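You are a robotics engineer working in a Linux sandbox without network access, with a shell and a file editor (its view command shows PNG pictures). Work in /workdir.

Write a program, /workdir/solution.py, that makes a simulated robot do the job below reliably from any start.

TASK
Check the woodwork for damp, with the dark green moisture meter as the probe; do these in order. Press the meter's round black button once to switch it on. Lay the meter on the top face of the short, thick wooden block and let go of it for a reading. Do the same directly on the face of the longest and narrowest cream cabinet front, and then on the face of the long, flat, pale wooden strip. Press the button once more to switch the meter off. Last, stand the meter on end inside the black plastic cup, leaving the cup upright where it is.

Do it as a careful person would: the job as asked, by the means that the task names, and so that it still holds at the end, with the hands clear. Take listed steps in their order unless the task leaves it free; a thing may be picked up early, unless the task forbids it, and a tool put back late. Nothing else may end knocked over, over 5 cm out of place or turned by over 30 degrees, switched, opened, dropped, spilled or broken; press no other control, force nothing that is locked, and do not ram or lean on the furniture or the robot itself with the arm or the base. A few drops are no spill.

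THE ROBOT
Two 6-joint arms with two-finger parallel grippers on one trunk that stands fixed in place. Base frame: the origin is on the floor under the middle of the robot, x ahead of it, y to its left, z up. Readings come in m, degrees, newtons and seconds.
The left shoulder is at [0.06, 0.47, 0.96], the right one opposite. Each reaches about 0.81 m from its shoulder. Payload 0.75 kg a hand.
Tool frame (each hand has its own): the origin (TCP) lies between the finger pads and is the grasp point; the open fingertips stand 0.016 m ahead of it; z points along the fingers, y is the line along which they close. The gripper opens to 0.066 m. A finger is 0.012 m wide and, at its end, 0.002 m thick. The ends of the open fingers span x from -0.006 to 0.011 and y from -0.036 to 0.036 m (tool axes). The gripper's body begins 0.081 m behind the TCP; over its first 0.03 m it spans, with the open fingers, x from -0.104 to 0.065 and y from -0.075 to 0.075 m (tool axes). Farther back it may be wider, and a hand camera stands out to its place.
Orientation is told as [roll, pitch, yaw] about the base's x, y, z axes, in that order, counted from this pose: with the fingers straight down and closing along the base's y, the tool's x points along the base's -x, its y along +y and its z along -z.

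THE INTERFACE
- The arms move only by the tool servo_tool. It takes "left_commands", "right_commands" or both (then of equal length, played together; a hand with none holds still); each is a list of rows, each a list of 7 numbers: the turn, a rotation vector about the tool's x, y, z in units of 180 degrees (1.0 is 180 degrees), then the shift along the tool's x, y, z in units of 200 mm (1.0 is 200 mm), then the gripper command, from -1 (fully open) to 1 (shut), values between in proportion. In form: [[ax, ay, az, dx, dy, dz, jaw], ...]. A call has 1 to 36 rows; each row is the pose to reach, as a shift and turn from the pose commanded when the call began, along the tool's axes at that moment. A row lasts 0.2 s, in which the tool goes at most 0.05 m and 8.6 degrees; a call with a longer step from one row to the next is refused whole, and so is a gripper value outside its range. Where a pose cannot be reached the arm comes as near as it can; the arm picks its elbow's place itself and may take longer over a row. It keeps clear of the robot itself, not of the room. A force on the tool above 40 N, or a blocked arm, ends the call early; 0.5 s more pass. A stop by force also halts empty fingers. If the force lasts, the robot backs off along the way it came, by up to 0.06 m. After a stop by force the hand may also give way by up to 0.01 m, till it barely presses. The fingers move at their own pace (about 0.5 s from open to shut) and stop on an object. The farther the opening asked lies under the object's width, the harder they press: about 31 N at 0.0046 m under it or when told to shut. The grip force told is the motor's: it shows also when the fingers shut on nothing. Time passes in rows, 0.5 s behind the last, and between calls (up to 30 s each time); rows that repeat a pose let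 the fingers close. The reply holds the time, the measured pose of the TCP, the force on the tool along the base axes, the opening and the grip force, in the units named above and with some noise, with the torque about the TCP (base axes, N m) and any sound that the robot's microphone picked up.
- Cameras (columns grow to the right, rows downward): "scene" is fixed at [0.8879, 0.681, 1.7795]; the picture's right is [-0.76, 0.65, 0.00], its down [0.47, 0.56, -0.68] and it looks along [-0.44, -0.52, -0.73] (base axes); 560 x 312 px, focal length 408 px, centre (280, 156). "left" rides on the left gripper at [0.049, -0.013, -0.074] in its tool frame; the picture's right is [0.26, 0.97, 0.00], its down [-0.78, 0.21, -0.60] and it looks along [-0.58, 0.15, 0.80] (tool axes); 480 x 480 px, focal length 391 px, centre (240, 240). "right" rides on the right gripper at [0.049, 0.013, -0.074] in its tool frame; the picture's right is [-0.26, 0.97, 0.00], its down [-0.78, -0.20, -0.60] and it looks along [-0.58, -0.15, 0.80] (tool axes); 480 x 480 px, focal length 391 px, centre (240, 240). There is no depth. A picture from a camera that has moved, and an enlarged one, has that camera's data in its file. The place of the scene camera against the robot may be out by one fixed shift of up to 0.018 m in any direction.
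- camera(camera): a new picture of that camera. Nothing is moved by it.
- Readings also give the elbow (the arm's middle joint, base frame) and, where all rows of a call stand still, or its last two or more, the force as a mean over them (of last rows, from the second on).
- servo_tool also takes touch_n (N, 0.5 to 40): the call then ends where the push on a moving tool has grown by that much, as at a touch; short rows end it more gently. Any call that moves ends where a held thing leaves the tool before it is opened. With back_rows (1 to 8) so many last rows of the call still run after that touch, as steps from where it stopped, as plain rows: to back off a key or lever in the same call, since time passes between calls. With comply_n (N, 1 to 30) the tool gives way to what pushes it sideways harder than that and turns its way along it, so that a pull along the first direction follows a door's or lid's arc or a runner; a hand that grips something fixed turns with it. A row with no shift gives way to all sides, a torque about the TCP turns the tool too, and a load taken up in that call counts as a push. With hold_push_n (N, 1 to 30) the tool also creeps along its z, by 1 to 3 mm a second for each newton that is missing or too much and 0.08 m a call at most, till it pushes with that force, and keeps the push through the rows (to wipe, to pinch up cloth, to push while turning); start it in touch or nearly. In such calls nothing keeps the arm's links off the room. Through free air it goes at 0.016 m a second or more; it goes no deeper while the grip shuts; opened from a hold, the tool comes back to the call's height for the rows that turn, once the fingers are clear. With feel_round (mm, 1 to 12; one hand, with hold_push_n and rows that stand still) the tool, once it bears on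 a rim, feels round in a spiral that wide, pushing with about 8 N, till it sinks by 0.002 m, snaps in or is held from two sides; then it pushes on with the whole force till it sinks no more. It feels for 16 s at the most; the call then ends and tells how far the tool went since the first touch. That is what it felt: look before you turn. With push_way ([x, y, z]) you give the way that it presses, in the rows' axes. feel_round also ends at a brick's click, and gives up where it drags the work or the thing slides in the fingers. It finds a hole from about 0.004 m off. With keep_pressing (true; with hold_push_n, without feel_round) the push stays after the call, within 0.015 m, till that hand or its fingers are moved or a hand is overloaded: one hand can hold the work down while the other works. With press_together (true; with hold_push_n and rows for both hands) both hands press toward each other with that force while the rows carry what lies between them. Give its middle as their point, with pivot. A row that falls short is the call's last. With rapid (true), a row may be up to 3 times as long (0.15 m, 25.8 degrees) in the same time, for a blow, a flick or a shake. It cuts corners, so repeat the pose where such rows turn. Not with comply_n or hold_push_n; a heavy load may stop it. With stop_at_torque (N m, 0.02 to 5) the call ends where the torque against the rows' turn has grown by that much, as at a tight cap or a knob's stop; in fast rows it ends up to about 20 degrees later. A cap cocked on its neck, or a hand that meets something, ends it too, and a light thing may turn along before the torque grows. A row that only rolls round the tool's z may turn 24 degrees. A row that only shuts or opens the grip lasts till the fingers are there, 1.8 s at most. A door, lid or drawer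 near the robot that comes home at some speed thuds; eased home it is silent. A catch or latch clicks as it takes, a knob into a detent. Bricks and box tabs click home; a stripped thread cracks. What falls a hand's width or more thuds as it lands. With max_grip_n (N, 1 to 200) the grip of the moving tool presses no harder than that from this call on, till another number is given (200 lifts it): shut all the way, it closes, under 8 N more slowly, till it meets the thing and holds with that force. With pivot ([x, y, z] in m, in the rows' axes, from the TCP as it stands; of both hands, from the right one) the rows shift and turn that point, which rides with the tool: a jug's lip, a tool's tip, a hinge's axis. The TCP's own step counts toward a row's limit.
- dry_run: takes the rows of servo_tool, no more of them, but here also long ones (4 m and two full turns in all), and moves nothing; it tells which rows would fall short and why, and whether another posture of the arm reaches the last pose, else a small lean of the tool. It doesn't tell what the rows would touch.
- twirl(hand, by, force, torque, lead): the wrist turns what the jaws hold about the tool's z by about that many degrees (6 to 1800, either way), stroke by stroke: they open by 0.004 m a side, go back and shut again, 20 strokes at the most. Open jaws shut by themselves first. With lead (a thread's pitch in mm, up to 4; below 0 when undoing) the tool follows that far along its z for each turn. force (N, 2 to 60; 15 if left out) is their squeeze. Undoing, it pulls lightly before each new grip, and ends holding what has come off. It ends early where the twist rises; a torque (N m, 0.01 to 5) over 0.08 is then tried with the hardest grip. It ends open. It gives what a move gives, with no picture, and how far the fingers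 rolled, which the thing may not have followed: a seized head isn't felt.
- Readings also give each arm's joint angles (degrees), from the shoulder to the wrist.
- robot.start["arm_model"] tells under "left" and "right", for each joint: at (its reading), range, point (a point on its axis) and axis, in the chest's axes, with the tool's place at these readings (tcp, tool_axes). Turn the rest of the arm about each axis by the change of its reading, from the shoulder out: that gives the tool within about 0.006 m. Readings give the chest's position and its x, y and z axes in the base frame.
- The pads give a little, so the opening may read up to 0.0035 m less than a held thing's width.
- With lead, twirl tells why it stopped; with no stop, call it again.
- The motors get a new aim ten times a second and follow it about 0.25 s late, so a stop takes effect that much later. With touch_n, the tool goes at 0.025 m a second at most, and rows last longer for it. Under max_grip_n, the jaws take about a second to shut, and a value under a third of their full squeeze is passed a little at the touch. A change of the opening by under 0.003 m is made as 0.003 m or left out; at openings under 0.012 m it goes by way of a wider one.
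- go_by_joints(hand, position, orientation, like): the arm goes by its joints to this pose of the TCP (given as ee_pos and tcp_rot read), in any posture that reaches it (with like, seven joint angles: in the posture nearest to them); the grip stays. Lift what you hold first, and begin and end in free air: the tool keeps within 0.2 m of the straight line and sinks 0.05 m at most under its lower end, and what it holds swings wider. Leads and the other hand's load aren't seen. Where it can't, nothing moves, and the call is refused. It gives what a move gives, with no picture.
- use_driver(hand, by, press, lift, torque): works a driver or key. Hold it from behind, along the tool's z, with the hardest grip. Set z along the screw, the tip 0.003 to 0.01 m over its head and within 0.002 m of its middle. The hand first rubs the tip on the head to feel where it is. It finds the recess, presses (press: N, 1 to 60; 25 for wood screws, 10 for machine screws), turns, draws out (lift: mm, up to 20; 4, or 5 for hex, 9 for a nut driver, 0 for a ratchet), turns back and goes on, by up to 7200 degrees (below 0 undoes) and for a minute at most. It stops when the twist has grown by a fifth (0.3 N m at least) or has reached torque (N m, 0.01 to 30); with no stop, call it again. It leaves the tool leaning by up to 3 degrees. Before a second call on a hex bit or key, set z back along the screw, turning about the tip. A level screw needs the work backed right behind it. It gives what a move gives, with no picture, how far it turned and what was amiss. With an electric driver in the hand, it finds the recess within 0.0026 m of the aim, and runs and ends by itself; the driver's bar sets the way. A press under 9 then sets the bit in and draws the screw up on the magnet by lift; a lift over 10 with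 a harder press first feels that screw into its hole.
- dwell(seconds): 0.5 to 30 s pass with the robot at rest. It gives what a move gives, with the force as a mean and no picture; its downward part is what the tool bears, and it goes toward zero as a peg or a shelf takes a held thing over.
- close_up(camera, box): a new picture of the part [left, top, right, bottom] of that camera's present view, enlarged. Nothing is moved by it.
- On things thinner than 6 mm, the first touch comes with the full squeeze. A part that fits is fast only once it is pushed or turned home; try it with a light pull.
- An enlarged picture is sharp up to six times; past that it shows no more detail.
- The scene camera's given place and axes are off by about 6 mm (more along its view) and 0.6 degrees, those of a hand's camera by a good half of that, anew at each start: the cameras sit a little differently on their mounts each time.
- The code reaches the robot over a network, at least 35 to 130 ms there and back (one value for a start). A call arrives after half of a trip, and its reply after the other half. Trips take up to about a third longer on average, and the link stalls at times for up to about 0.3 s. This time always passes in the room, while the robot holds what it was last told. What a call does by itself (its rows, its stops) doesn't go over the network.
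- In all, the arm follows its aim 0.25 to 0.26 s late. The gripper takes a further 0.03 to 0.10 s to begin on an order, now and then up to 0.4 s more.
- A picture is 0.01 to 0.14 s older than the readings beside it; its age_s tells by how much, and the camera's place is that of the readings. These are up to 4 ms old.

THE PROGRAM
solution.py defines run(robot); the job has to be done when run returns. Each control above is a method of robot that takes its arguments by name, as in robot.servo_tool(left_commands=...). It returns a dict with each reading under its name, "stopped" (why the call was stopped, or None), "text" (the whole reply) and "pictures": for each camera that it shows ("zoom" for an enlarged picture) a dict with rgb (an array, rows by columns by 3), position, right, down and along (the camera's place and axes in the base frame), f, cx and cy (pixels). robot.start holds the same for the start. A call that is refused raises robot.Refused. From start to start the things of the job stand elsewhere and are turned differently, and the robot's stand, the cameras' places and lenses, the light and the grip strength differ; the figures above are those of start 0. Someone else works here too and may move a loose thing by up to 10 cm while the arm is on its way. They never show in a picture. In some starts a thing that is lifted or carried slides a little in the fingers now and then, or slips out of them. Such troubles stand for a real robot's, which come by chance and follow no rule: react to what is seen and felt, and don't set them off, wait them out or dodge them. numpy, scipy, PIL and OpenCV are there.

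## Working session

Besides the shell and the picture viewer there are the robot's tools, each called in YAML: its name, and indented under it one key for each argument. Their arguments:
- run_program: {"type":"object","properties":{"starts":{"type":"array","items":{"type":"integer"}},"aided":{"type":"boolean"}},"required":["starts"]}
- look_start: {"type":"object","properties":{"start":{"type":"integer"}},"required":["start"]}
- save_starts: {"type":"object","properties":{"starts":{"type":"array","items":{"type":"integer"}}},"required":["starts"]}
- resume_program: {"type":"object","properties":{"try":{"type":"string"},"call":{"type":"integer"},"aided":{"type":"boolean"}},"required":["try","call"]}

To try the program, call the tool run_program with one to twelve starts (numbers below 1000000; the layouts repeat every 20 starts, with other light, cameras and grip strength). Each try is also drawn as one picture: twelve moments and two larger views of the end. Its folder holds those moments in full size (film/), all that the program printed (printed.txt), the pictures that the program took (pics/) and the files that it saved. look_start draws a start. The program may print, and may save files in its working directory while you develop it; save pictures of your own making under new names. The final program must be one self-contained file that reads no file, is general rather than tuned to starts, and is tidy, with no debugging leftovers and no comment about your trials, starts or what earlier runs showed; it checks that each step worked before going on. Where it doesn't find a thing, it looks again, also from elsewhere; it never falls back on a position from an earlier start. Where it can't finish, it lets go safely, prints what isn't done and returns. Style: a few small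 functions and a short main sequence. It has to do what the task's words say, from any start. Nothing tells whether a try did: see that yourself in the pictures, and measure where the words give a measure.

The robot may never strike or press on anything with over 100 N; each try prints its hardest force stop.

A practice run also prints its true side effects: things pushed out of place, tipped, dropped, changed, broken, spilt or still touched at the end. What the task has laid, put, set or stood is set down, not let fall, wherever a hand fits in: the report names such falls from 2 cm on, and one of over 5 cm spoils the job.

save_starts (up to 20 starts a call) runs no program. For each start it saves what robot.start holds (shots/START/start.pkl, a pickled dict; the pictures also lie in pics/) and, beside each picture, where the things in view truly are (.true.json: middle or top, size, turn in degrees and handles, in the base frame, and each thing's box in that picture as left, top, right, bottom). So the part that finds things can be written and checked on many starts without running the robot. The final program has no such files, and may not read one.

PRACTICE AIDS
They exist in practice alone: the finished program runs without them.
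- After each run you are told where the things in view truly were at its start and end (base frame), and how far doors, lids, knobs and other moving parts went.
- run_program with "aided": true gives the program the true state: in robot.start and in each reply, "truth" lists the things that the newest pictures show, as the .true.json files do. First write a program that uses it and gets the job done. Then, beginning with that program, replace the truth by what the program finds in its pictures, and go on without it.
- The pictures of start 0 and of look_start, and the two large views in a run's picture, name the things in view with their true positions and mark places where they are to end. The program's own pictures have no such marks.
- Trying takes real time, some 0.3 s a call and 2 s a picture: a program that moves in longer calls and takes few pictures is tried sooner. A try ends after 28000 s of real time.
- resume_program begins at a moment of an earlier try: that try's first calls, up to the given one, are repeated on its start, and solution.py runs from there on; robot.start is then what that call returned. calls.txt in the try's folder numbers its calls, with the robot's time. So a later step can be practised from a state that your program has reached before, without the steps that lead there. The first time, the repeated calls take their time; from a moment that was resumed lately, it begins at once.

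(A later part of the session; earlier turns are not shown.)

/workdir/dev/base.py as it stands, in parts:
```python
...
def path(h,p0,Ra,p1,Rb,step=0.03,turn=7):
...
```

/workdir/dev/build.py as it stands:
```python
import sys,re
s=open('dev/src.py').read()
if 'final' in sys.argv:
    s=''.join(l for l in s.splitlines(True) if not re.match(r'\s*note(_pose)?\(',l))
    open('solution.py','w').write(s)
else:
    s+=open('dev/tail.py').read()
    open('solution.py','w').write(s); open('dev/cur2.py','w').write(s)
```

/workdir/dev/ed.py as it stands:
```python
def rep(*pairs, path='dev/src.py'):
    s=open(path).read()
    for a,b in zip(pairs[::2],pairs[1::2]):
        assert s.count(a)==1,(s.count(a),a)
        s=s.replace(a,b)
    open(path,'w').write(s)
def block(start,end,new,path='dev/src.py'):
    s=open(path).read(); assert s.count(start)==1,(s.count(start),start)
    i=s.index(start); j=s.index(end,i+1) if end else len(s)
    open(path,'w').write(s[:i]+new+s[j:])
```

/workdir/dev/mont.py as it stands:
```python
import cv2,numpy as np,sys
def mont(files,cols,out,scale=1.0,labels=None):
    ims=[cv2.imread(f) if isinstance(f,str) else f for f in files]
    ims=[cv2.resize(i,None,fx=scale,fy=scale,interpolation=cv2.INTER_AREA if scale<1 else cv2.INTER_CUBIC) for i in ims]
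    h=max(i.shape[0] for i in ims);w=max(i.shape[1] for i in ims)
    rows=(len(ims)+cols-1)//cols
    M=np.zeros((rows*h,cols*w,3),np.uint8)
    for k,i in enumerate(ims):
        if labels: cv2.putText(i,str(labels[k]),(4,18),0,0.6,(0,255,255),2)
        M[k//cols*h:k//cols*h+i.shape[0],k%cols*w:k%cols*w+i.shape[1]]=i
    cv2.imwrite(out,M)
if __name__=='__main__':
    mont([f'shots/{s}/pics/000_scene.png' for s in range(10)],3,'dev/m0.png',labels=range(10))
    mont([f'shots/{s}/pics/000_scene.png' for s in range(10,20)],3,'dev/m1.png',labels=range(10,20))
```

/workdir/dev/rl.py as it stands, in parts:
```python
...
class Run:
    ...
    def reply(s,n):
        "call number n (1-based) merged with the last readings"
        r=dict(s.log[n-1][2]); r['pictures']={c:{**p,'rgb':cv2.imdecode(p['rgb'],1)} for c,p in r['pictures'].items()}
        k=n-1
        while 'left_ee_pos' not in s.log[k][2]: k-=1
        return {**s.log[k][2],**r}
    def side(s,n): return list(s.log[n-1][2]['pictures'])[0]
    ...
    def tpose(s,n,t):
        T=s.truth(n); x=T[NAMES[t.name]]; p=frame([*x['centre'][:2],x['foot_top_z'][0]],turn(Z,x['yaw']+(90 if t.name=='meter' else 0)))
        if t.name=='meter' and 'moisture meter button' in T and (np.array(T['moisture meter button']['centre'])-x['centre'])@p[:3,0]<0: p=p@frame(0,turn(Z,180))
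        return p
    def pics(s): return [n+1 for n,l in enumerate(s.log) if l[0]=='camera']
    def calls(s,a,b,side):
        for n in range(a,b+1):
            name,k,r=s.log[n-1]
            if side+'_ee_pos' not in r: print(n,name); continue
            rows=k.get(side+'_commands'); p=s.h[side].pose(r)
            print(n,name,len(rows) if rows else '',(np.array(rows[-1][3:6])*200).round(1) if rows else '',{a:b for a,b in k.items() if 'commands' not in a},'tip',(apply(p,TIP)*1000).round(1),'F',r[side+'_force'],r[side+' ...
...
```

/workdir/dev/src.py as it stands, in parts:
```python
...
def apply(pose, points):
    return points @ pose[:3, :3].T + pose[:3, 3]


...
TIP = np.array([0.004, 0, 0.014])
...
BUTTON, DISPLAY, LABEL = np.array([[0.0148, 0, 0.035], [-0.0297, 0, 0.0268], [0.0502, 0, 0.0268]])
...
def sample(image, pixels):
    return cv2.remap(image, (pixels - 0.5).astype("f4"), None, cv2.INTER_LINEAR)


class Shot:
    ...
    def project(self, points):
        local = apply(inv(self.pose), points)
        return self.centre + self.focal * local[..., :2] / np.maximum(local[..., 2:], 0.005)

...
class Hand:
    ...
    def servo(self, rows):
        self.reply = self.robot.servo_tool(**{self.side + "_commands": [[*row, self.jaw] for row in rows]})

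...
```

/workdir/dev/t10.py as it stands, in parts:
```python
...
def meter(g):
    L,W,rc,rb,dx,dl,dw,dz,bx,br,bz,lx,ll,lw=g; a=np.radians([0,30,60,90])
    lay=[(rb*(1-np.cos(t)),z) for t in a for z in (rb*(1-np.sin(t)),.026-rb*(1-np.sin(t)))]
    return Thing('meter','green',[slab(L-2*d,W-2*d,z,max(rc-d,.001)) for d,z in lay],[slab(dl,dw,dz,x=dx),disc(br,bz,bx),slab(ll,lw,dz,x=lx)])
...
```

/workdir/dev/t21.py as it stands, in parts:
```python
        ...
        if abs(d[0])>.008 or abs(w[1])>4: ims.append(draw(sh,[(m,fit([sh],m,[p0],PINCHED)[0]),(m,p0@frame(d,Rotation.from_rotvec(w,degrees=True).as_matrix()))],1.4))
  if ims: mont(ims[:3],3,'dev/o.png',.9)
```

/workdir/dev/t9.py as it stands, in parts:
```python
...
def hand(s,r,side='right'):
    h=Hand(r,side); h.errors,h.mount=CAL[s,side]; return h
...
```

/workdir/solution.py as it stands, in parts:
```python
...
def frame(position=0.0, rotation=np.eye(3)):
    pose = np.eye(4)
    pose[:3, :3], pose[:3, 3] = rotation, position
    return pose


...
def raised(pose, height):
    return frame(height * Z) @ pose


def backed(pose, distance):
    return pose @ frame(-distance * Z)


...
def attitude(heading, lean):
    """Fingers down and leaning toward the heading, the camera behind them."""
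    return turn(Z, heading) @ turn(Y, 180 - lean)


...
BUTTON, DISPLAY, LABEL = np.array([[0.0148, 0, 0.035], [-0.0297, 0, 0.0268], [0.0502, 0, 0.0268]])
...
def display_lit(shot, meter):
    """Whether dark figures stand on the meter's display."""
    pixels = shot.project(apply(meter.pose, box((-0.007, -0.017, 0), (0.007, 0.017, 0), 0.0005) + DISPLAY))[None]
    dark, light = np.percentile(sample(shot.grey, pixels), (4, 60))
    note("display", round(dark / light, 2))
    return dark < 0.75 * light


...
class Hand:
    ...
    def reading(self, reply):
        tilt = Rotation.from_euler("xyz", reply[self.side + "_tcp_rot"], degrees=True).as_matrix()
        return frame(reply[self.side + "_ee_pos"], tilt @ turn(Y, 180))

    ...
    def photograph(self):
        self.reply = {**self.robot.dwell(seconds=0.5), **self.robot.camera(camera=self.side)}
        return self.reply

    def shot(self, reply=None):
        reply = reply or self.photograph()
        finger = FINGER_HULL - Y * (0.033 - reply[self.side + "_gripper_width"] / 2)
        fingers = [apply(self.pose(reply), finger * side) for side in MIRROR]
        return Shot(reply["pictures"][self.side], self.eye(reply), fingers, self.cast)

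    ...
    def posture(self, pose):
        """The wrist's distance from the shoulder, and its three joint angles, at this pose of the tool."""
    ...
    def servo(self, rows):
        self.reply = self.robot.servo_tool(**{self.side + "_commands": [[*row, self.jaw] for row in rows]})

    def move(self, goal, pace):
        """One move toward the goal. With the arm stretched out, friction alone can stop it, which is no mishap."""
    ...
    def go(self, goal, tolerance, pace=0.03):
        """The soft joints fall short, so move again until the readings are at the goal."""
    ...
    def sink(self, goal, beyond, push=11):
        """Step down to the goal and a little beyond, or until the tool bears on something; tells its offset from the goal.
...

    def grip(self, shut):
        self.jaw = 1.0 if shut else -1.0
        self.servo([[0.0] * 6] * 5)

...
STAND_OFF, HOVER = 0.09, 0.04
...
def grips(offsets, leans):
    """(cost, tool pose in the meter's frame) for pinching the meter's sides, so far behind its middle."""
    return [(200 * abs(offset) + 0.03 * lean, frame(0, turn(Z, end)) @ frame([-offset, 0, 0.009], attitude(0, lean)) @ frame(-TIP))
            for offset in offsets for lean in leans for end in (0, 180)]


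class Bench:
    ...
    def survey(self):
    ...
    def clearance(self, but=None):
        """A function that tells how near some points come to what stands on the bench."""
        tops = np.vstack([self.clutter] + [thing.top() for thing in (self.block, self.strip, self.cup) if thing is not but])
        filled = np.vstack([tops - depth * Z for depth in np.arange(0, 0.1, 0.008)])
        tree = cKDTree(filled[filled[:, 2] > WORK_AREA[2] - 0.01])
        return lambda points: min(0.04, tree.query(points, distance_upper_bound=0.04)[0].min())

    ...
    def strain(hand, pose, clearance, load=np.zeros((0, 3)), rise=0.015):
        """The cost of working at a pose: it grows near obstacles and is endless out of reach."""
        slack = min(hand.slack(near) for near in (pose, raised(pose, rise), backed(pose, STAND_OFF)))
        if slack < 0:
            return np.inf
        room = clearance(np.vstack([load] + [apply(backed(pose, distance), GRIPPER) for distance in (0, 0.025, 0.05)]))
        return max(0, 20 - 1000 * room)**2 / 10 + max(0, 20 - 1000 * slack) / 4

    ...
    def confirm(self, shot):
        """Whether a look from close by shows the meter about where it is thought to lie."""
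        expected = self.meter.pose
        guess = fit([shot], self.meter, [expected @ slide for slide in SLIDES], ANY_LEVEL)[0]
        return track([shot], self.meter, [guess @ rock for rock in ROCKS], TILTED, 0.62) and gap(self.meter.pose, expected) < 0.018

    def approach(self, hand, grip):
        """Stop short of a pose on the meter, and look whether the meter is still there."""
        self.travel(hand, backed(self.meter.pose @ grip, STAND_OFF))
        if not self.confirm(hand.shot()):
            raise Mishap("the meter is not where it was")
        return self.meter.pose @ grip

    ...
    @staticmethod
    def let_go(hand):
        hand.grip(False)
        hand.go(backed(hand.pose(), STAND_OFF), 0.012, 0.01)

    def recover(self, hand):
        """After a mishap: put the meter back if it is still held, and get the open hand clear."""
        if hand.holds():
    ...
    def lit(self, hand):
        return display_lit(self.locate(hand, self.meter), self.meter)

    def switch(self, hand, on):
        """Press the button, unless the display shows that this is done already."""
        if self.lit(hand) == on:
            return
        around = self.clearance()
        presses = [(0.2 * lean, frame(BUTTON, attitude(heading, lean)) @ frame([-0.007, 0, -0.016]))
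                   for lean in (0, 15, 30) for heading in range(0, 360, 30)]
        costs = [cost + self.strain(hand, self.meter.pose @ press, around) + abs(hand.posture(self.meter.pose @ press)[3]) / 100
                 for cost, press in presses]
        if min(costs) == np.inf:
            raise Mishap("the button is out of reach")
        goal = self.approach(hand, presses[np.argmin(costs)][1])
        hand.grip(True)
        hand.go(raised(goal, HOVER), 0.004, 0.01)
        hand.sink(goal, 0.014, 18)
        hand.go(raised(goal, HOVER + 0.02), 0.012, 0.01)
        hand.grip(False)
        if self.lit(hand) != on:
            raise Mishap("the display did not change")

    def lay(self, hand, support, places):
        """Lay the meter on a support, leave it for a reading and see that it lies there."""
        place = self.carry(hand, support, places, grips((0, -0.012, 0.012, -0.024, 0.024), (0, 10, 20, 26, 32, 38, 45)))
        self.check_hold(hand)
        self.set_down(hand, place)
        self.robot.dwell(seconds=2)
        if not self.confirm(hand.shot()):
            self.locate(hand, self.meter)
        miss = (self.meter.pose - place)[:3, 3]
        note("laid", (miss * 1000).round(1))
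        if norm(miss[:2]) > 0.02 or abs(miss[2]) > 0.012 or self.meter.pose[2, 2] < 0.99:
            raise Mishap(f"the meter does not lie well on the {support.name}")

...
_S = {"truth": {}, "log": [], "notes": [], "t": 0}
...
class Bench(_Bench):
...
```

```bash
cd /workdir; python3 - <<'E'
import sys; sys.path.insert(0,'dev')
from ed import *
rep('''        hand.grip(False)
        hand.go(backed(hand.pose(), STAND_OFF), 0.012, 0.01)
''','''        hand.grip(False)
        pose = hand.pose()
        hand.go(raised(pose, 0.025), 0.008, 0.008)
        hand.go(backed(pose, STAND_OFF), 0.012, 0.01)
''','''    def let_go(hand):
''','''    def let_go(hand):
        """Rise before drawing back: the joints follow upward late, and the fingers would drag the support along."""
''','grips((0, -0.012, 0.012, -0.024, 0.024), (0, 10, 20, 26, 32, 38, 45))','grips((0, -0.012, 0.012, -0.024, 0.024, -0.036, 0.036), (0, 10, 20, 26, 32, 38, 45))')
E
python3 dev/build.py
cat > dev/exp7.py <<'E'

def _exp(robot):
    b = Bench(robot); h = b.right
    b.survey()
    state = b.lit(h)
    around = b.clearance()
    for trial in range(15):
        presses = [(0.2 * lean, frame(BUTTON, attitude(heading, lean)) @ frame([-0.007, 0, -0.016])) for lean in (0, 15, 30) for heading in range(0, 360, 30)]
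        costs = [cost + b.strain(h, b.meter.pose @ press, around) + abs(h.posture(b.meter.pose @ press)[3]) / 100 for cost, press in presses]
        goal = b.approach(h, presses[np.argmin(costs)][1])
        h.grip(True); h.go(raised(goal, HOVER), 0.004, 0.01)
        n0 = len(_S["log"])
        h.sink(goal, 0.014, 18)
        if trial == 14:
            up = Z @ h.reading(h.reply)[:3, :3]
            hs = [.015,.03,.045,.06,.06,.06,.045,.03,.015,0,0,0,0]*2
            h.servo([[0,0,0,*(up*d/.2)] for d in hs]); print("double:", h.reply.get("heard"))
        h.go(raised(goal, HOVER + 0.02), 0.012, 0.01); h.grip(False)
        heard = [l[2].get("heard") for l in _S["log"][n0:] if l[2].get("heard")]
        h.go(backed(goal, STAND_OFF), .012); shot = h.shot(); b.confirm(shot)
        new = display_lit(shot, b.meter)
        print(trial, "ok" if new != state else "SAME", heard, end="; "); state = new
_run = _exp
E
cat dev/exp7.py >> solution.py
```

```text
(no output)
```

run_program:
  starts: [42,55,59]
  aided: true

```text
start 42: the program ran to its end; ended at 472 s after 329 calls; force stops 0; side effects: none; picture: runs/014_start42/film.png
truly, at the start (base frame, m): moisture meter button middle [0.598, -0.352, 0.889], slid to -0.0 (shut 0.0, open 0.004); moisture meter middle [0.584, -0.352, 0.871], turned 89.0 degrees; glued corner block middle [0.731, -0.353, 0.877], turned -73.0 degrees; narrow cabinet front middle [0.405, 0.128, 0.848], turned 88.0 degrees; maple stile middle [0.418, -0.02, 0.859], turned 89.0 degrees; black plastic cup middle [0.555, -0.229, 0.887], turned 90.0 degrees; right hinge arm middle [0.316, -0.389, 0.89], turned to -0.0 degrees (shut 0.0, open 80.0)
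truly, at the end (base frame, m): moisture meter button middle [0.585, -0.356, 0.889], slid to -0.0 (shut 0.0, open 0.004); moisture meter middle [0.571, -0.356, 0.871], turned 89.0 degrees; glued corner block middle [0.731, -0.353, 0.877], turned -73.0 degrees; narrow cabinet front middle [0.405, 0.128, 0.848], turned 88.0 degrees; maple stile middle [0.418, -0.02, 0.859], turned 89.0 degrees; black plastic cup middle [0.555, -0.229, 0.887], turned 90.0 degrees; hinged cabinet front middle [0.553, -0.585, 0.85], turned 91.0 degrees; right hinge arm middle [0.317, -0.389, 0.89], turned to -0.0 degrees (shut 0.0, open 80.0); kitchen plan middle [0.724, -0.102, 0.83], its own corners [[0.872, -0.341, 0.82], [1.005, -0.095, 0.82], [0.576, 0.137, 0.847], [0.449, -0.109, 0.859]], 100% lying open; short cabinet front middle [0.471, 0.042, 0.829], turned 89.0 degrees
truly, parts that move: moisture meter button slides from 0 (shut) to 4 (open) mm: -0 at the start, -0 to 4 on the way, -0 at the end; right hinge arm turns from 0 (shut) to 80 (open) degrees: -0 at the start, -0 to -0 on the way, -0 at the end; left hinge arm turns from 0 (shut) to 80 (open) degrees: -0 at the start, -0 to -0 on the way, -0 at the end
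solution.py:318: RuntimeWarning: invalid value encountered in scalar divide
  note("display", round(dark / light, 2))
0 SAME ['click']; 1 SAME ['click']; 2 SAME ['click']; 3 SAME ['click']; 4 SAME ['click']; 5 ok ['click']; 6 ok ['click']; 7 ok ['click']; 8 ok ['click']; 9 ok ['click']; 10 SAME ['click']; 11 ok ['click']; 12 ok ['click']; 13 ok ['click']; double: click, click
14 ok ['click', 'click, click'];

start 55: the program ran to its end; ended at 470 s after 311 calls; force stops 0; side effects: none; picture: runs/014_start55/film.png
truly, at the start (base frame, m): moisture meter button middle [0.4, -0.265, 0.889], slid to -0.0 (shut 0.0, open 0.004); moisture meter middle [0.413, -0.258, 0.871], turned -63.0 degrees; glued corner block middle [0.703, -0.21, 0.877], turned -174.0 degrees; narrow cabinet front middle [0.405, 0.228, 0.848], turned 88.0 degrees; maple stile middle [0.418, 0.08, 0.859], turned 89.0 degrees; black plastic cup middle [0.555, -0.129, 0.887], turned 90.0 degrees; right hinge arm middle [0.316, -0.289, 0.89], turned to -0.0 degrees (shut 0.0, open 80.0); short cabinet front middle [0.471, 0.142, 0.829], turned 89.0 degrees
truly, at the end (base frame, m): moisture meter button middle [0.392, -0.285, 0.889], slid to -0.0 (shut 0.0, open 0.004); moisture meter middle [0.406, -0.285, 0.871], turned -89.0 degrees; glued corner block middle [0.703, -0.21, 0.877], turned -174.0 degrees; narrow cabinet front middle [0.405, 0.228, 0.848], turned 88.0 degrees; maple stile middle [0.418, 0.08, 0.859], turned 89.0 degrees; black plastic cup middle [0.555, -0.129, 0.887], turned 90.0 degrees; right hinge arm middle [0.316, -0.289, 0.89], turned to -0.0 degrees (shut 0.0, open 80.0); hinged cabinet front middle [0.553, -0.485, 0.85], turned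 91.0 degrees; left hinge arm middle [0.32, -0.67, 0.89], turned to -0.0 degrees (shut 0.0, open 80.0)
truly, parts that move: moisture meter button slides from 0 (shut) to 4 (open) mm: -0 at the start, -0 to 4 on the way, -0 at the end; right hinge arm turns from 0 (shut) to 80 (open) degrees: -0 at the start, -0 to -0 on the way, -0 at the end; left hinge arm turns from 0 (shut) to 80 (open) degrees: -0 at the start, -0 to -0 on the way, -0 at the end
0 SAME ['click']; 1 SAME ['click']; 2 SAME ['click']; 3 ok ['click']; 4 SAME ['click']; 5 SAME ['click']; 6 ok ['click']; 7 SAME ['click']; 8 ok ['click']; 9 SAME ['click']; 10 ok ['click']; 11 ok ['click']; 12 ok ['click']; 13 ok ['click']; double: click, click
14 ok ['click', 'click, click'];

start 59: the program ran to its end; ended at 467 s after 323 calls; force stops 0; side effects: none; picture: runs/014_start59/film.png
truly, at the start (base frame, m): moisture meter button middle [0.522, -0.256, 0.889], slid to -0.0 (shut 0.0, open 0.004); moisture meter middle [0.536, -0.256, 0.871], turned -90.0 degrees; glued corner block middle [0.754, -0.274, 0.877], turned -171.0 degrees; narrow cabinet front middle [0.405, 0.228, 0.848], turned 88.0 degrees; maple stile middle [0.418, 0.081, 0.859], turned 89.0 degrees; black plastic cup middle [0.555, -0.128, 0.887], turned 90.0 degrees; right hinge arm middle [0.317, -0.289, 0.89], turned to -0.0 degrees (shut 0.0, open 80.0)
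truly, at the end (base frame, m): moisture meter button middle [0.478, -0.278, 0.889], slid to -0.0 (shut 0.0, open 0.004); moisture meter middle [0.492, -0.277, 0.871], turned -88.0 degrees; glued corner block middle [0.754, -0.274, 0.877], turned -171.0 degrees; narrow cabinet front middle [0.405, 0.228, 0.848], turned 88.0 degrees; maple stile middle [0.418, 0.081, 0.859], turned 89.0 degrees; black plastic cup middle [0.555, -0.128, 0.887], turned 90.0 degrees; right hinge arm middle [0.317, -0.289, 0.89], turned to -0.0 degrees (shut 0.0, open 80.0); hinged cabinet front middle [0.553, -0.485, 0.85], turned 91.0 degrees; kitchen plan middle [0.724, -0.002, 0.83], its own corners [[0.873, -0.241, 0.82], [1.005, 0.006, 0.82], [0.576, 0.237, 0.847], [0.449, -0.009, 0.859]], 100% lying open; short cabinet front middle [0.471, 0.142, 0.829], turned 89.0 degrees; left hinge arm middle [0.321, -0.67, 0.89], turned to -0.0 degrees (shut 0.0, open 80.0)
truly, parts that move: moisture meter button slides from 0 (shut) to 4 (open) mm: -0 at the start, -0 to 4 on the way, -0 at the end; right hinge arm turns from 0 (shut) to 80 (open) degrees: -0 at the start, -0 to -0 on the way, -0 at the end; left hinge arm turns from 0 (shut) to 80 (open) degrees: -0 at the start, -0 to -0 on the way, -0 at the end
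0 SAME ['click']; 1 ok ['click']; 2 ok ['click']; 3 ok ['click']; 4 ok ['click']; 5 ok ['click']; 6 ok ['click']; 7 ok ['click']; 8 SAME ['click']; 9 ok ['click']; 10 ok ['click']; 11 ok ['click']; 12 ok ['click']; 13 ok ['click']; double: click, click
14 ok ['click', 'click, click'];
```

```bash
cd /workdir; python3 - <<'E'
import sys; sys.path.insert(0,'dev')
from rl import *
ims=[]
for nm in ('014_start42','014_start55','014_start59'):
    r=Run(nm); ps=[n for n in r.pics() if n>46 and r.side(n)=='right']
    ps=ps[-30:][1::2]
    for n in ps:
        sh=r.shot(n); p=r.tpose(n,r.b.meter); u=sh.project(apply(p,DISPLAY)).astype(int)
        im=cv2.cvtColor(r.reply(n)['pictures']['right']['rgb'],cv2.COLOR_RGB2BGR)
        im=cv2.resize(im,(120,120),interpolation=cv2.INTER_AREA); ims.append(im)
cv2.imwrite('dev/o.png',np.vstack([np.hstack(ims[i*15:i*15+15]) for i in range(3)]))
E
```

```text
(no output)
```

View /workdir/dev/o.png

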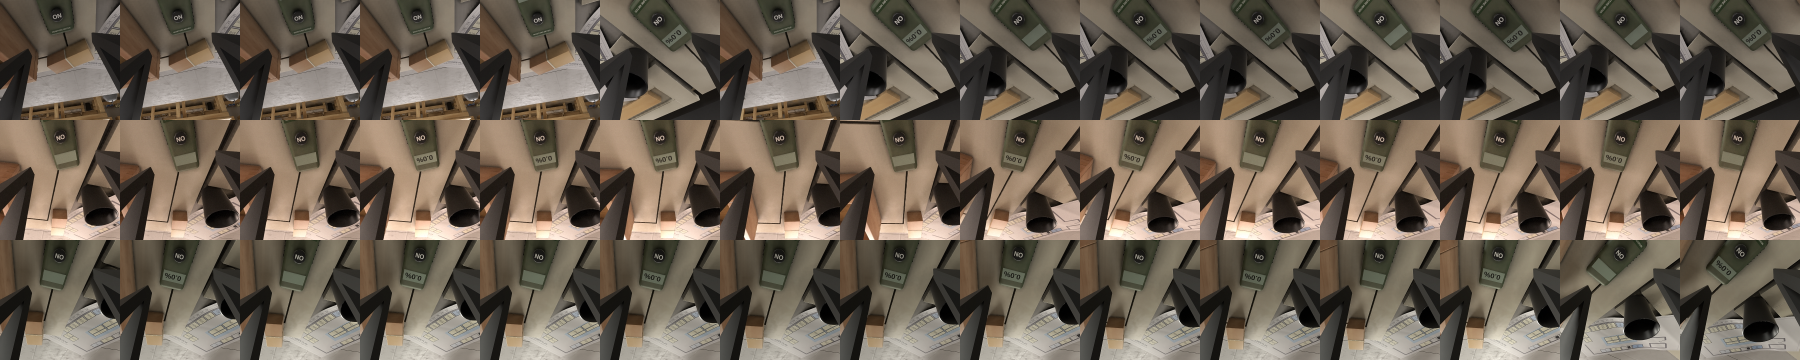

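```bash
cd /workdir; python3 - <<'E'
import sys; sys.path.insert(0,'dev')
from rl import *
res={'014_start42':'?????? ?ooooSooo'.replace(' ',''),'014_start55':'SSSoSSoSoSooooo','014_start59':'SoooooooSoooooo'}
for nm in res:
    r=Run(nm); tr=0; cur=[]; 
    for n,(name,k,o) in enumerate(r.log,1):
        t=[x for x in (o.get('truth') or []) if 'button' in x['name']]
        if name!='servo_tool' or not t or n<46: continue
        if t[0]['now']>0.0001:
            tip=apply(r.h['right'].pose(o),TIP)-t[0]['centre']
            cur.append(f"{t[0]['now']*1000:.1f}/{o['right_force'][2]:.0f}{'c' if o.get('heard') else ''}"); last=n; off=(tip*1000).round()
        elif cur:
            print(nm[-2:],tr,res[nm][tr] if tr<15 else '',' '.join(cur),'| tip',off,'lean',round(np.degrees(np.arccos(-r.h['right'].pose(o)[2,2]))),'n',last); cur=[]; tr+=1
E
```

```text
42 0 ? 2.0/6 4.0/12c 4.0/16 4.0/17 4.0/20 | tip [1. 0. 6.] lean 12 n 63
42 1 ? 1.3/6 4.0/7c 4.0/15 4.0/18 | tip [-5.  1.  6.] lean 12 n 81
42 2 ? 2.9/8c 4.0/11 4.0/16 4.0/18 | tip [-4.  1.  6.] lean 12 n 100
42 3 ? 2.2/8 4.0/9c 4.0/12 4.0/19 | tip [-4.  2.  6.] lean 12 n 119
42 4 ? 1.7/7 4.0/9c 4.0/13 4.0/18 | tip [-5.  1.  6.] lean 12 n 139
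42 5 ? 0.8/6 4.0/8c 4.0/18 4.0/19 | tip [-6.  2.  4.] lean 2 n 157
42 6 ? 3.7/8c 4.0/14 4.0/18 | tip [-2.  3.  6.] lean 12 n 176
42 7 o 0.7/6 4.0/11c 4.0/11 4.0/18 | tip [-5.  2.  4.] lean 1 n 194
42 8 o 2.0/7 4.0/15c 4.0/19 | tip [-7.  4.  4.] lean 2 n 212
42 9 o 1.6/6 4.0/13c 4.0/16 4.0/19 | tip [-6.  4.  4.] lean 1 n 231
42 10 o 1.6/5 4.0/8c 4.0/10 4.0/13 4.0/16 4.0/19 | tip [-6.  2.  4.] lean 1 n 250
42 11 S 2.4/6 4.0/12c 4.0/17 4.0/19 | tip [-5.  4.  4.] lean 1 n 266
42 12 o 2.2/4 4.0/14c 4.0/17 4.0/20 | tip [-6.  4.  4.] lean 2 n 285
42 13 o 0.2/2 4.0/10c 4.0/16 4.0/18 | tip [-3.  2.  4.] lean 2 n 304
42 14 o 1.6/4 3.4/5c 4.0/10 4.0/13 4.0/15 4.0/18 4.0/20c | tip [-6.  3.  4.] lean 1 n 324
55 0 S 4.0/9c 4.0/19 | tip [0. 1. 5.] lean 3 n 61
55 1 S 3.3/8c 4.0/15 4.0/24 | tip [3. 0. 5.] lean 3 n 79
55 2 S 1.6/7 4.0/18c 4.0/22 | tip [1. 1. 5.] lean 3 n 96
55 3 o 2.6/8c 4.0/20 | tip [1. 0. 5.] lean 3 n 113
55 4 S 2.0/8 4.0/18c 4.0/23 | tip [4. 1. 5.] lean 3 n 131
55 5 S 2.4/8 4.0/17c 4.0/24 | tip [3. 2. 6.] lean 3 n 148
55 6 o 3.8/8c 4.0/19 | tip [3. 1. 5.] lean 3 n 165
55 7 S 1.8/8 4.0/12c 4.0/22 | tip [5. 1. 5.] lean 3 n 183
55 8 o 3.3/7c 4.0/20 | tip [1. 2. 6.] lean 3 n 201
55 9 S 3.6/8c 4.0/21 | tip [3. 1. 5.] lean 3 n 218
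55 10 o 2.2/8 4.0/17c 4.0/23 | tip [3. 1. 5.] lean 3 n 235
55 11 o 3.2/9c 4.0/20 | tip [2. 1. 5.] lean 2 n 251
55 12 o 0.5/6 4.0/10c 4.0/22 | tip [0. 1. 5.] lean 3 n 268
55 13 o 2.5/8c 4.0/18 4.0/25 | tip [1. 1. 5.] lean 3 n 286
55 14 o 1.6/7 4.0/15c 4.0/22 4.0/22c | tip [2. 2. 6.] lean 3 n 305
59 0 S 1.4/8 4.0/12c 4.0/19 | tip [4. 2. 5.] lean 3 n 62
59 1 o 2.5/8c 4.0/16 4.0/20 | tip [4. 4. 5.] lean 2 n 80
59 2 o 3.7/8c 4.0/17 4.0/20 | tip [4. 2. 5.] lean 3 n 98
59 3 o 0.7/2 3.4/7c 4.0/17 4.0/19 | tip [5. 3. 5.] lean 3 n 116
59 4 o 3.2/8c 4.0/17 4.0/20 | tip [5. 2. 5.] lean 3 n 135
59 5 o 3.2/8c 4.0/15 4.0/21 | tip [5. 2. 5.] lean 3 n 153
59 6 o 2.4/8c 4.0/16 4.0/20 | tip [5. 4. 5.] lean 3 n 172
59 7 o 0.6/6 3.5/7c 4.0/15 4.0/20 | tip [5. 2. 5.] lean 3 n 191
59 8 S 0.9/7 4.0/10c 4.0/18 | tip [6. 2. 5.] lean 3 n 208
59 9 o 1.4/7 4.0/14c 4.0/18 4.0/22 | tip [4. 2. 5.] lean 3 n 227
59 10 o 2.1/2 3.8/7c 4.0/16 4.0/21 | tip [4. 3. 5.] lean 3 n 245
59 11 o 0.4/7 3.9/8c 4.0/18 | tip [5. 3. 5.] lean 3 n 263
59 12 o 2.0/8 4.0/10c 4.0/19 | tip [5. 2. 5.] lean 3 n 280
59 13 o 1.3/7 4.0/16c 4.0/19 | tip [4. 4. 5.] lean 3 n 298
59 14 o 0.8/8 4.0/12c 4.0/18 4.0/18c | tip [8. 6. 5.] lean 3 n 317
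```

```bash
cd /workdir; python3 dev/build.py
cat > dev/exp7.py <<'E'

def _exp(robot):
    b = Bench(robot); h = b.right
    b.survey()
    state = b.lit(h)
    around = b.clearance()
    for trial in range(20):
        presses = [(0.2 * lean, frame(BUTTON, attitude(heading, lean)) @ frame([-0.007, 0, -0.016])) for lean in (0, 15, 30) for heading in range(0, 360, 30)]
        costs = [cost + b.strain(h, b.meter.pose @ press, around) + abs(h.posture(b.meter.pose @ press)[3]) / 100 for cost, press in presses]
        goal = b.approach(h, presses[np.argmin(costs)][1])
        h.grip(True); h.go(raised(goal, HOVER), 0.004, 0.01)
        h.sink(goal, -0.006, 18)
        for _ in range(12):
            h.move(raised(h.pose(), -0.004), 0.004)
            if h.reply.get("heard"): break
        h.photograph()
        if trial % 2:
            for _ in range(5):
                h.move(raised(h.pose(), -0.005), 0.004)
                if h.reply["right_force"][2] > 18: break
            h.photograph()
        h.go(raised(goal, HOVER + 0.02), 0.012, 0.01); h.grip(False)
        h.go(backed(goal, STAND_OFF), .012); shot = h.shot(); b.confirm(shot)
        new = display_lit(shot, b.meter)
        print(trial, "ok" if new != state else "SAME", end="; "); state = new
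_run = _exp
E
cat dev/exp7.py >> solution.py
```

```text
(no output)
```

run_program:
  starts: [55,59]
  aided: true

```text
start 55: the program ran to its end; ended at 607 s after 454 calls; force stops 0; side effects: none; picture: runs/015_start55/film.png
truly, at the start (base frame, m): moisture meter button middle [0.4, -0.265, 0.889], slid to -0.0 (shut 0.0, open 0.004); moisture meter middle [0.413, -0.258, 0.871], turned -63.0 degrees; glued corner block middle [0.703, -0.21, 0.877], turned -174.0 degrees; narrow cabinet front middle [0.405, 0.228, 0.848], turned 88.0 degrees; maple stile middle [0.418, 0.08, 0.859], turned 89.0 degrees; black plastic cup middle [0.555, -0.129, 0.887], turned 90.0 degrees; right hinge arm middle [0.316, -0.289, 0.89], turned to -0.0 degrees (shut 0.0, open 80.0); short cabinet front middle [0.471, 0.142, 0.829], turned 89.0 degrees
truly, at the end (base frame, m): moisture meter button middle [0.392, -0.286, 0.889], slid to -0.0 (shut 0.0, open 0.004); moisture meter middle [0.406, -0.286, 0.871], turned -89.0 degrees; glued corner block middle [0.703, -0.21, 0.877], turned -174.0 degrees; narrow cabinet front middle [0.405, 0.228, 0.848], turned 88.0 degrees; maple stile middle [0.418, 0.08, 0.859], turned 89.0 degrees; black plastic cup middle [0.555, -0.129, 0.887], turned 90.0 degrees; right hinge arm middle [0.317, -0.289, 0.89], turned to -0.0 degrees (shut 0.0, open 80.0); hinged cabinet front middle [0.553, -0.485, 0.85], turned 91.0 degrees; left hinge arm middle [0.32, -0.67, 0.89], turned to -0.0 degrees (shut 0.0, open 80.0)
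truly, parts that move: moisture meter button slides from 0 (shut) to 4 (open) mm: -0 at the start, -0 to 4 on the way, -0 at the end; right hinge arm turns from 0 (shut) to 80 (open) degrees: -0 at the start, -0 to -0 on the way, -0 at the end; left hinge arm turns from 0 (shut) to 80 (open) degrees: -0 at the start, -0 to -0 on the way, -0 at the end
0 ok; 1 SAME; 2 ok; 3 ok; 4 ok; 5 ok; 6 ok; 7 ok; 8 SAME; 9 ok; 10 SAME; 11 SAME; 12 SAME; 13 ok; 14 ok; 15 ok; 16 ok; 17 ok; 18 SAME; 19 ok;

start 59: the program crashed; ended at 284 s after 192 calls; force stops 1, the hardest at 40 N; side effects: moisture meter power is still touched; picture: runs/015_start59/film.png
truly, at the start (base frame, m): moisture meter button middle [0.522, -0.256, 0.889], slid to -0.0 (shut 0.0, open 0.004); moisture meter middle [0.536, -0.256, 0.871], turned -90.0 degrees; glued corner block middle [0.754, -0.274, 0.877], turned -171.0 degrees; narrow cabinet front middle [0.405, 0.228, 0.848], turned 88.0 degrees; maple stile middle [0.418, 0.081, 0.859], turned 89.0 degrees; black plastic cup middle [0.555, -0.128, 0.887], turned 90.0 degrees; right hinge arm middle [0.317, -0.289, 0.89], turned to -0.0 degrees (shut 0.0, open 80.0)
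truly, at the end (base frame, m): moisture meter button middle [0.514, -0.259, 0.885], slid to 0.0038 (shut 0.0, open 0.004); moisture meter middle [0.529, -0.259, 0.871], turned -89.0 degrees; glued corner block middle [0.754, -0.274, 0.877], turned -171.0 degrees; narrow cabinet front middle [0.405, 0.228, 0.848], turned 88.0 degrees; maple stile middle [0.418, 0.081, 0.859], turned 89.0 degrees; black plastic cup middle [0.555, -0.128, 0.887], turned 90.0 degrees; right hinge arm middle [0.317, -0.289, 0.89], turned to -0.0 degrees (shut 0.0, open 80.0); hinged cabinet front middle [0.553, -0.485, 0.85], turned 91.0 degrees; kitchen plan middle [0.724, -0.002, 0.83], its own corners [[0.873, -0.241, 0.82], [1.005, 0.006, 0.82], [0.576, 0.237, 0.847], [0.449, -0.009, 0.859]], 100% lying open; short cabinet front middle [0.471, 0.142, 0.829], turned 89.0 degrees; cabinet drawer box middle [0.618, -0.641, 0.907], turned 94.0 degrees
truly, parts that move: moisture meter button slides from 0 (shut) to 4 (open) mm: -0 at the start, -0 to 4.1 on the way, 3.8 at the end; right hinge arm turns from 0 (shut) to 80 (open) degrees: -0 at the start, -0 to -0 on the way, -0 at the end; left hinge arm turns from 0 (shut) to 80 (open) degrees: -0 at the start, -0 to -0 on the way, -0 at the end
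0 ok; 1 ok; 2 ok; 3 ok; 4 ok; 5 ok; Traceback (most recent call last):
  File "<frozen runpy>", line 203, in _run_module_as_main
  File "<frozen runpy>", line 88, in _run_code
  File "solution.py", line 928, in run
    try: _run(_Rec(robot))
         ~~~~^^^^^^^^^^^^^
  File "solution.py", line 946, in _exp
    h.move(raised(h.pose(), -0.004), 0.004)
    ~~~~~~^^^^^^^^^^^^^^^^^^^^^^^^^^^^^^^^^
  File "solution.py", line 473, in move
    raise Mishap("the arm was stopped on its way")
<run_path>.Mishap: the arm was stopped on its way
```

```bash
cd /workdir; python3 - <<'E'
import sys; sys.path.insert(0,'dev')
from rl import *
r=Run('015_start55'); ps=[n for n in r.pics() if n>50 and r.side(n)=='right']
rows=[];cur=[]
for n in ps:
    sh=r.shot(n); p=r.tpose(n,r.b.meter)
    g=np.stack(np.meshgrid(np.linspace(.03,-.03,60),np.linspace(-.018,.018,36)),-1)
    P=np.dstack([g[...,1],g[...,0],0*g[...,0]])+DISPLAY
    im=sample(cv2.cvtColor(r.reply(n)['pictures']['right']['rgb'],cv2.COLOR_RGB2BGR),sh.project(apply(p,P)))
    w=r.reply(n)['right_gripper_width']; im=cv2.copyMakeBorder(im,14,2,2,2,cv2.BORDER_CONSTANT,value=(0,0,255) if w<.01 else (0,0,0))
    cv2.putText(im,str(n),(2,11),0,.4,(255,255,255)); cur.append(im)
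while len(cur)%14: cur.append(cur[0]*0)
cv2.imwrite('dev/o.png',cv2.resize(np.vstack([np.hstack(cur[i:i+14]) for i in range(0,len(cur),14)]),None,fx=1.6,fy=1.6))
r=Run('015_start59')
for n in range(176,193):
    t=[x for x in (r.log[n-1][2].get('truth') or []) if 'button' in x['name']]
    print('   btn',t[0]['now'] if t else None, r.log[n-1][2].get('t'), end=' '); r.calls(n,n,'right')
E
```

```text
   btn -0.0 None 176 camera
   btn -0.0 266.5 177 servo_tool 5 [0. 0. 0.] {} tip [ 515.  -259.   984.4] F [16.4, 8.1, 2.6] 0.0  
   btn -0.0 268.3 178 servo_tool 6 [ 2.3  3.9 51.4] {} tip [ 514.6 -259.6  942.1] F [15.9, 7.3, 4.3] 0.0  
   btn -0.0 269.6 179 servo_tool 4 [ 1.8  1.4 11.9] {} tip [ 512.6 -259.9  935.3] F [8.3, 4.3, 4.6] 0.0  
   btn -0.0 271.0 180 servo_tool 4 [-0.1  0.7 12. ] {} tip [ 512.8 -259.9  929.8] F [4.6, 2.0, 6.9] 0.0  
   btn -0.0 272.4 181 servo_tool 4 [ 0.1  0.7 12. ] {} tip [ 512.9 -260.   917.1] F [4.6, 2.0, 6.6] 0.0  
   btn -0.0 273.7 182 servo_tool 4 [ 0.1  0.9 12. ] {} tip [ 512.7 -260.2  905.3] F [5.0, 2.5, 6.4] 0.0  
   btn 0.0026 275.1 183 servo_tool 4 [-0.2  0.9 12. ] {} tip [ 513.1 -260.3  891.8] F [7.1, 2.4, 7.3] 0.0  click
   btn 0.004 276.1 184 servo_tool 2 [-0.   0.3  4. ] {} tip [ 513.  -260.5  890.3] F [6.3, 3.2, 11.4] 0.0  
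   btn 0.004 277.0 185 servo_tool 2 [-0.   0.3  4. ] {} tip [ 513.5 -260.3  890.1] F [12.1, 6.7, 16.0] 0.0  
   btn 0.004 278.0 186 servo_tool 2 [-0.   0.3  4. ] {} tip [ 514.3 -259.9  890.2] F [10.3, 5.9, 18.8] 0.0  
   btn 0.004 279.0 187 servo_tool 2 [0.  0.3 4. ] {} tip [ 515.4 -259.3  890. ] F [9.0, 3.6, 21.2] 0.0  
   btn 0.004 279.9 188 servo_tool 2 [0.1 0.3 4. ] {} tip [ 515.8 -259.2  890. ] F [7.5, 4.2, 25.1] 0.0  
   btn 0.004 280.9 189 servo_tool 2 [0.1 0.3 4. ] {} tip [ 517.1 -258.8  890.3] F [9.1, 3.9, 28.9] 0.0  
   btn 0.0041 281.9 190 servo_tool 2 [0.1 0.3 4. ] {} tip [ 517.2 -258.8  890.3] F [-0.6, 0.1, 28.0] 0.0  
   btn 0.0041 282.8 191 servo_tool 2 [0.1 0.3 4. ] {} tip [ 517.9 -258.4  889.8] F [5.1, 1.7, 34.7] 0.0  
   btn 0.0038 284.2 192 servo_tool 2 [0.2 0.3 4. ] {} tip [ 519.1 -257.6  890.8] F [-1.1, -0.3, 0.5] 0.0002 stopped in row 2 (right hand): the force on the tool passed its limit  
```

View /workdir/dev/o.png

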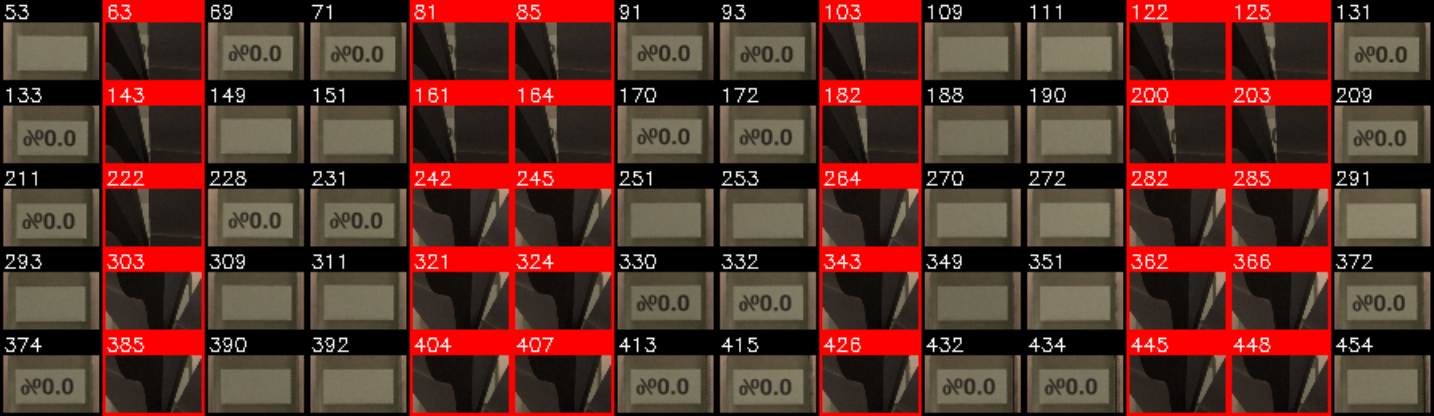

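```bash
cd /workdir; python3 - <<'E'
import sys; sys.path.insert(0,'dev')
from rl import *
r=Run('015_start55')
cur=[]
for n in (63,81,85,103,122,143,161,182,200,222,242,245,264,282,303,321,343,362,385,404,426,445):
    sh=r.shot(n); p=r.tpose(n,r.b.meter); u=sh.project(apply(p,DISPLAY)).astype(int)
    im=cv2.cvtColor(r.reply(n)['pictures']['right']['rgb'],cv2.COLOR_RGB2BGR)
    im=cv2.getRectSubPix(im,(170,130),(float(u[0]),float(u[1]))); im=np.clip(im*2.0,0,255).astype('u1')
    cv2.putText(im,str(n),(2,11),0,.4,(0,255,255)); cur.append(im)
while len(cur)%8: cur.append(cur[0]*0)
cv2.imwrite('dev/o.png',np.vstack([np.hstack(cur[i:i+8]) for i in range(0,len(cur),8)]))
for a,b in ((76,88),(217,225)):
  for n in range(a,b):
    t=[x for x in (r.log[n-1][2].get('truth') or []) if 'button' in x['name']]
    print('   btn',t[0]['now'] if t else None, r.log[n-1][2].get('t'), end=' '); r.calls(n,n,'right')
E
```

```text
   btn -0.0 166.8 76 servo_tool 4 [ 0.  -0.3 12. ] {} tip [ 398.8 -264.3  912. ] F [1.9, 2.3, 6.9] 0.0  
   btn -0.0 168.2 77 servo_tool 4 [-0.4 -0.6 12. ] {} tip [ 400.2 -265.6  899. ] F [0.4, -0.2, 4.6] 0.0  
   btn 0.0002 169.2 78 servo_tool 2 [0.  0.1 5. ] {} tip [ 399.6 -266.1  894.4] F [2.6, 2.0, 6.1] 0.0  
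   btn 0.003 170.2 79 servo_tool 2 [-0.   0.1  4. ] {} tip [ 400.4 -265.2  891.5] F [2.3, 2.0, 8.3] 0.0  click
   btn 0.0033 171.3 80 dwell   {'seconds': 0.5} tip [ 400.4 -265.2  891.2] F [1.2, 2.1, 6.8] 0.0  
   btn 0.0033 None 81 camera
   btn 0.004 172.4 82 servo_tool 2 [0.  0.1 5. ] {} tip [ 401.1 -265.1  890.5] F [1.3, 0.5, 15.5] 0.0  
   btn 0.004 173.4 83 servo_tool 2 [0.  0.1 5. ] {} tip [ 402.1 -264.2  890.1] F [4.3, 3.4, 24.4] 0.0  
   btn 0.004 174.5 84 dwell   {'seconds': 0.5} tip [ 402.2 -264.2  890. ] F [0.5, 2.8, 23.3] 0.0  
   btn 0.004 None 85 camera
   btn -0.0 176.6 86 servo_tool 7 [  1.7  -0.7 -62.8] {} tip [ 394.6 -268.2  924.8] F [-0.7, -0.4, -9.1] 0.0  
   btn -0.0 177.8 87 servo_tool 3 [ -3.6   0.1 -28.5] {} tip [ 399.6 -265.2  953.9] F [1.2, 0.0, -6.7] 0.0  
   btn -0.0 331.2 217 servo_tool 4 [ 0.2  0.1 12. ] {} tip [ 398.4 -271.1  900. ] F [2.9, 2.1, 5.9] 0.0  
   btn -0.0 332.2 218 servo_tool 2 [0.  0.1 5. ] {} tip [ 398.2 -271.1  895.2] F [2.9, 2.3, 6.7] 0.0  
   btn 0.0018 333.2 219 servo_tool 2 [0.  0.1 4. ] {} tip [ 397.7 -271.2  892.9] F [3.3, 1.8, 7.0] 0.0  
   btn 0.004 334.2 220 servo_tool 2 [0.  0.1 4. ] {} tip [ 397.9 -271.2  890.4] F [4.1, 2.6, 14.5] 0.0  click
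   btn 0.004 335.2 221 dwell   {'seconds': 0.5} tip [ 398.  -271.2  890.4] F [3.4, 2.7, 14.7] 0.0  
   btn 0.004 None 222 camera
   btn -0.0 337.4 223 servo_tool 7 [ -0.4  -0.9 -62.1] {} tip [ 394.5 -273.2  931.9] F [-0.8, -1.1, -9.3] 0.0  
   btn -0.0 338.6 224 servo_tool 3 [ -1.9   0.1 -20.9] {} tip [ 397.1 -272.2  952.3] F [-1.3, 0.0, -9.0] 0.0  
```

View /workdir/dev/o.png

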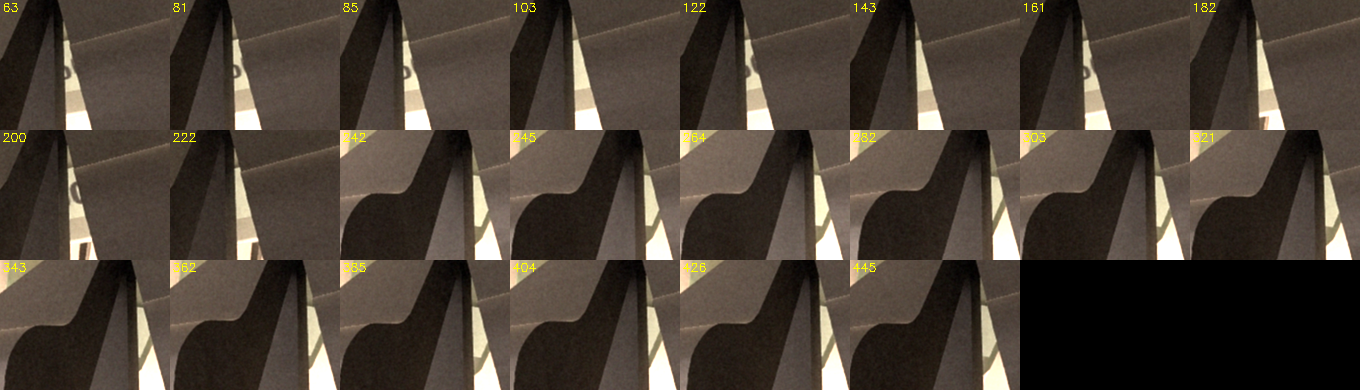

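```bash
cd /workdir; python3 - <<'E'
import sys; sys.path.insert(0,'dev')
from ed import *
rep('''    def grip(self, shut):
''','''    def tap(self, depth):
        """Down and up again, briskly: a button that is eased through its switching point can switch twice."""
        down = -self.reading(self.reply)[2, :3]
        self.servo([[0, 0, 0, *down * (depth - back) / 0.2] for back in (0, 0, 0, 0, 0.048, 0.09)])

    def grip(self, shut):
''','''        hand.sink(goal, 0.014, 18)
        hand.go(raised(goal, HOVER + 0.02), 0.012, 0.01)
''','''        hand.tap(hand.sink(goal, -0.018)[2] + 0.022)
        hand.go(raised(goal, HOVER + 0.02), 0.012, 0.01)
''')
E
python3 dev/build.py
cat > dev/exp7.py <<'E'

def _exp(robot):
    b = Bench(robot); h = b.right
    b.survey()
    state = b.lit(h)
    around = b.clearance()
    for trial in range(25):
        presses = [(0.2 * lean, frame(BUTTON, attitude(heading, lean)) @ frame([-0.007, 0, -0.016])) for lean in (0, 15, 30) for heading in range(0, 360, 30)]
        costs = [cost + b.strain(h, b.meter.pose @ press, around) + abs(h.posture(b.meter.pose @ press)[3]) / 100 for cost, press in presses]
        goal = b.approach(h, presses[np.argmin(costs)][1])
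        h.grip(True); h.go(raised(goal, HOVER), 0.004, 0.01)
        h.tap(h.sink(goal, -0.018)[2] + 0.022); heard = h.reply.get("heard"), h.reply["stopped"]
        h.go(raised(goal, HOVER + 0.02), 0.012, 0.01); h.grip(False)
        h.go(backed(goal, STAND_OFF + .03), .012); shot = h.shot(); b.confirm(shot)
        new = display_lit(shot, b.meter)
        print(trial, "ok" if new != state else "SAME", "" if heard == ("click", None) else heard, end="; "); state = new
_run = _exp
E
cat dev/exp7.py >> solution.py
```

```text
(no output)
```

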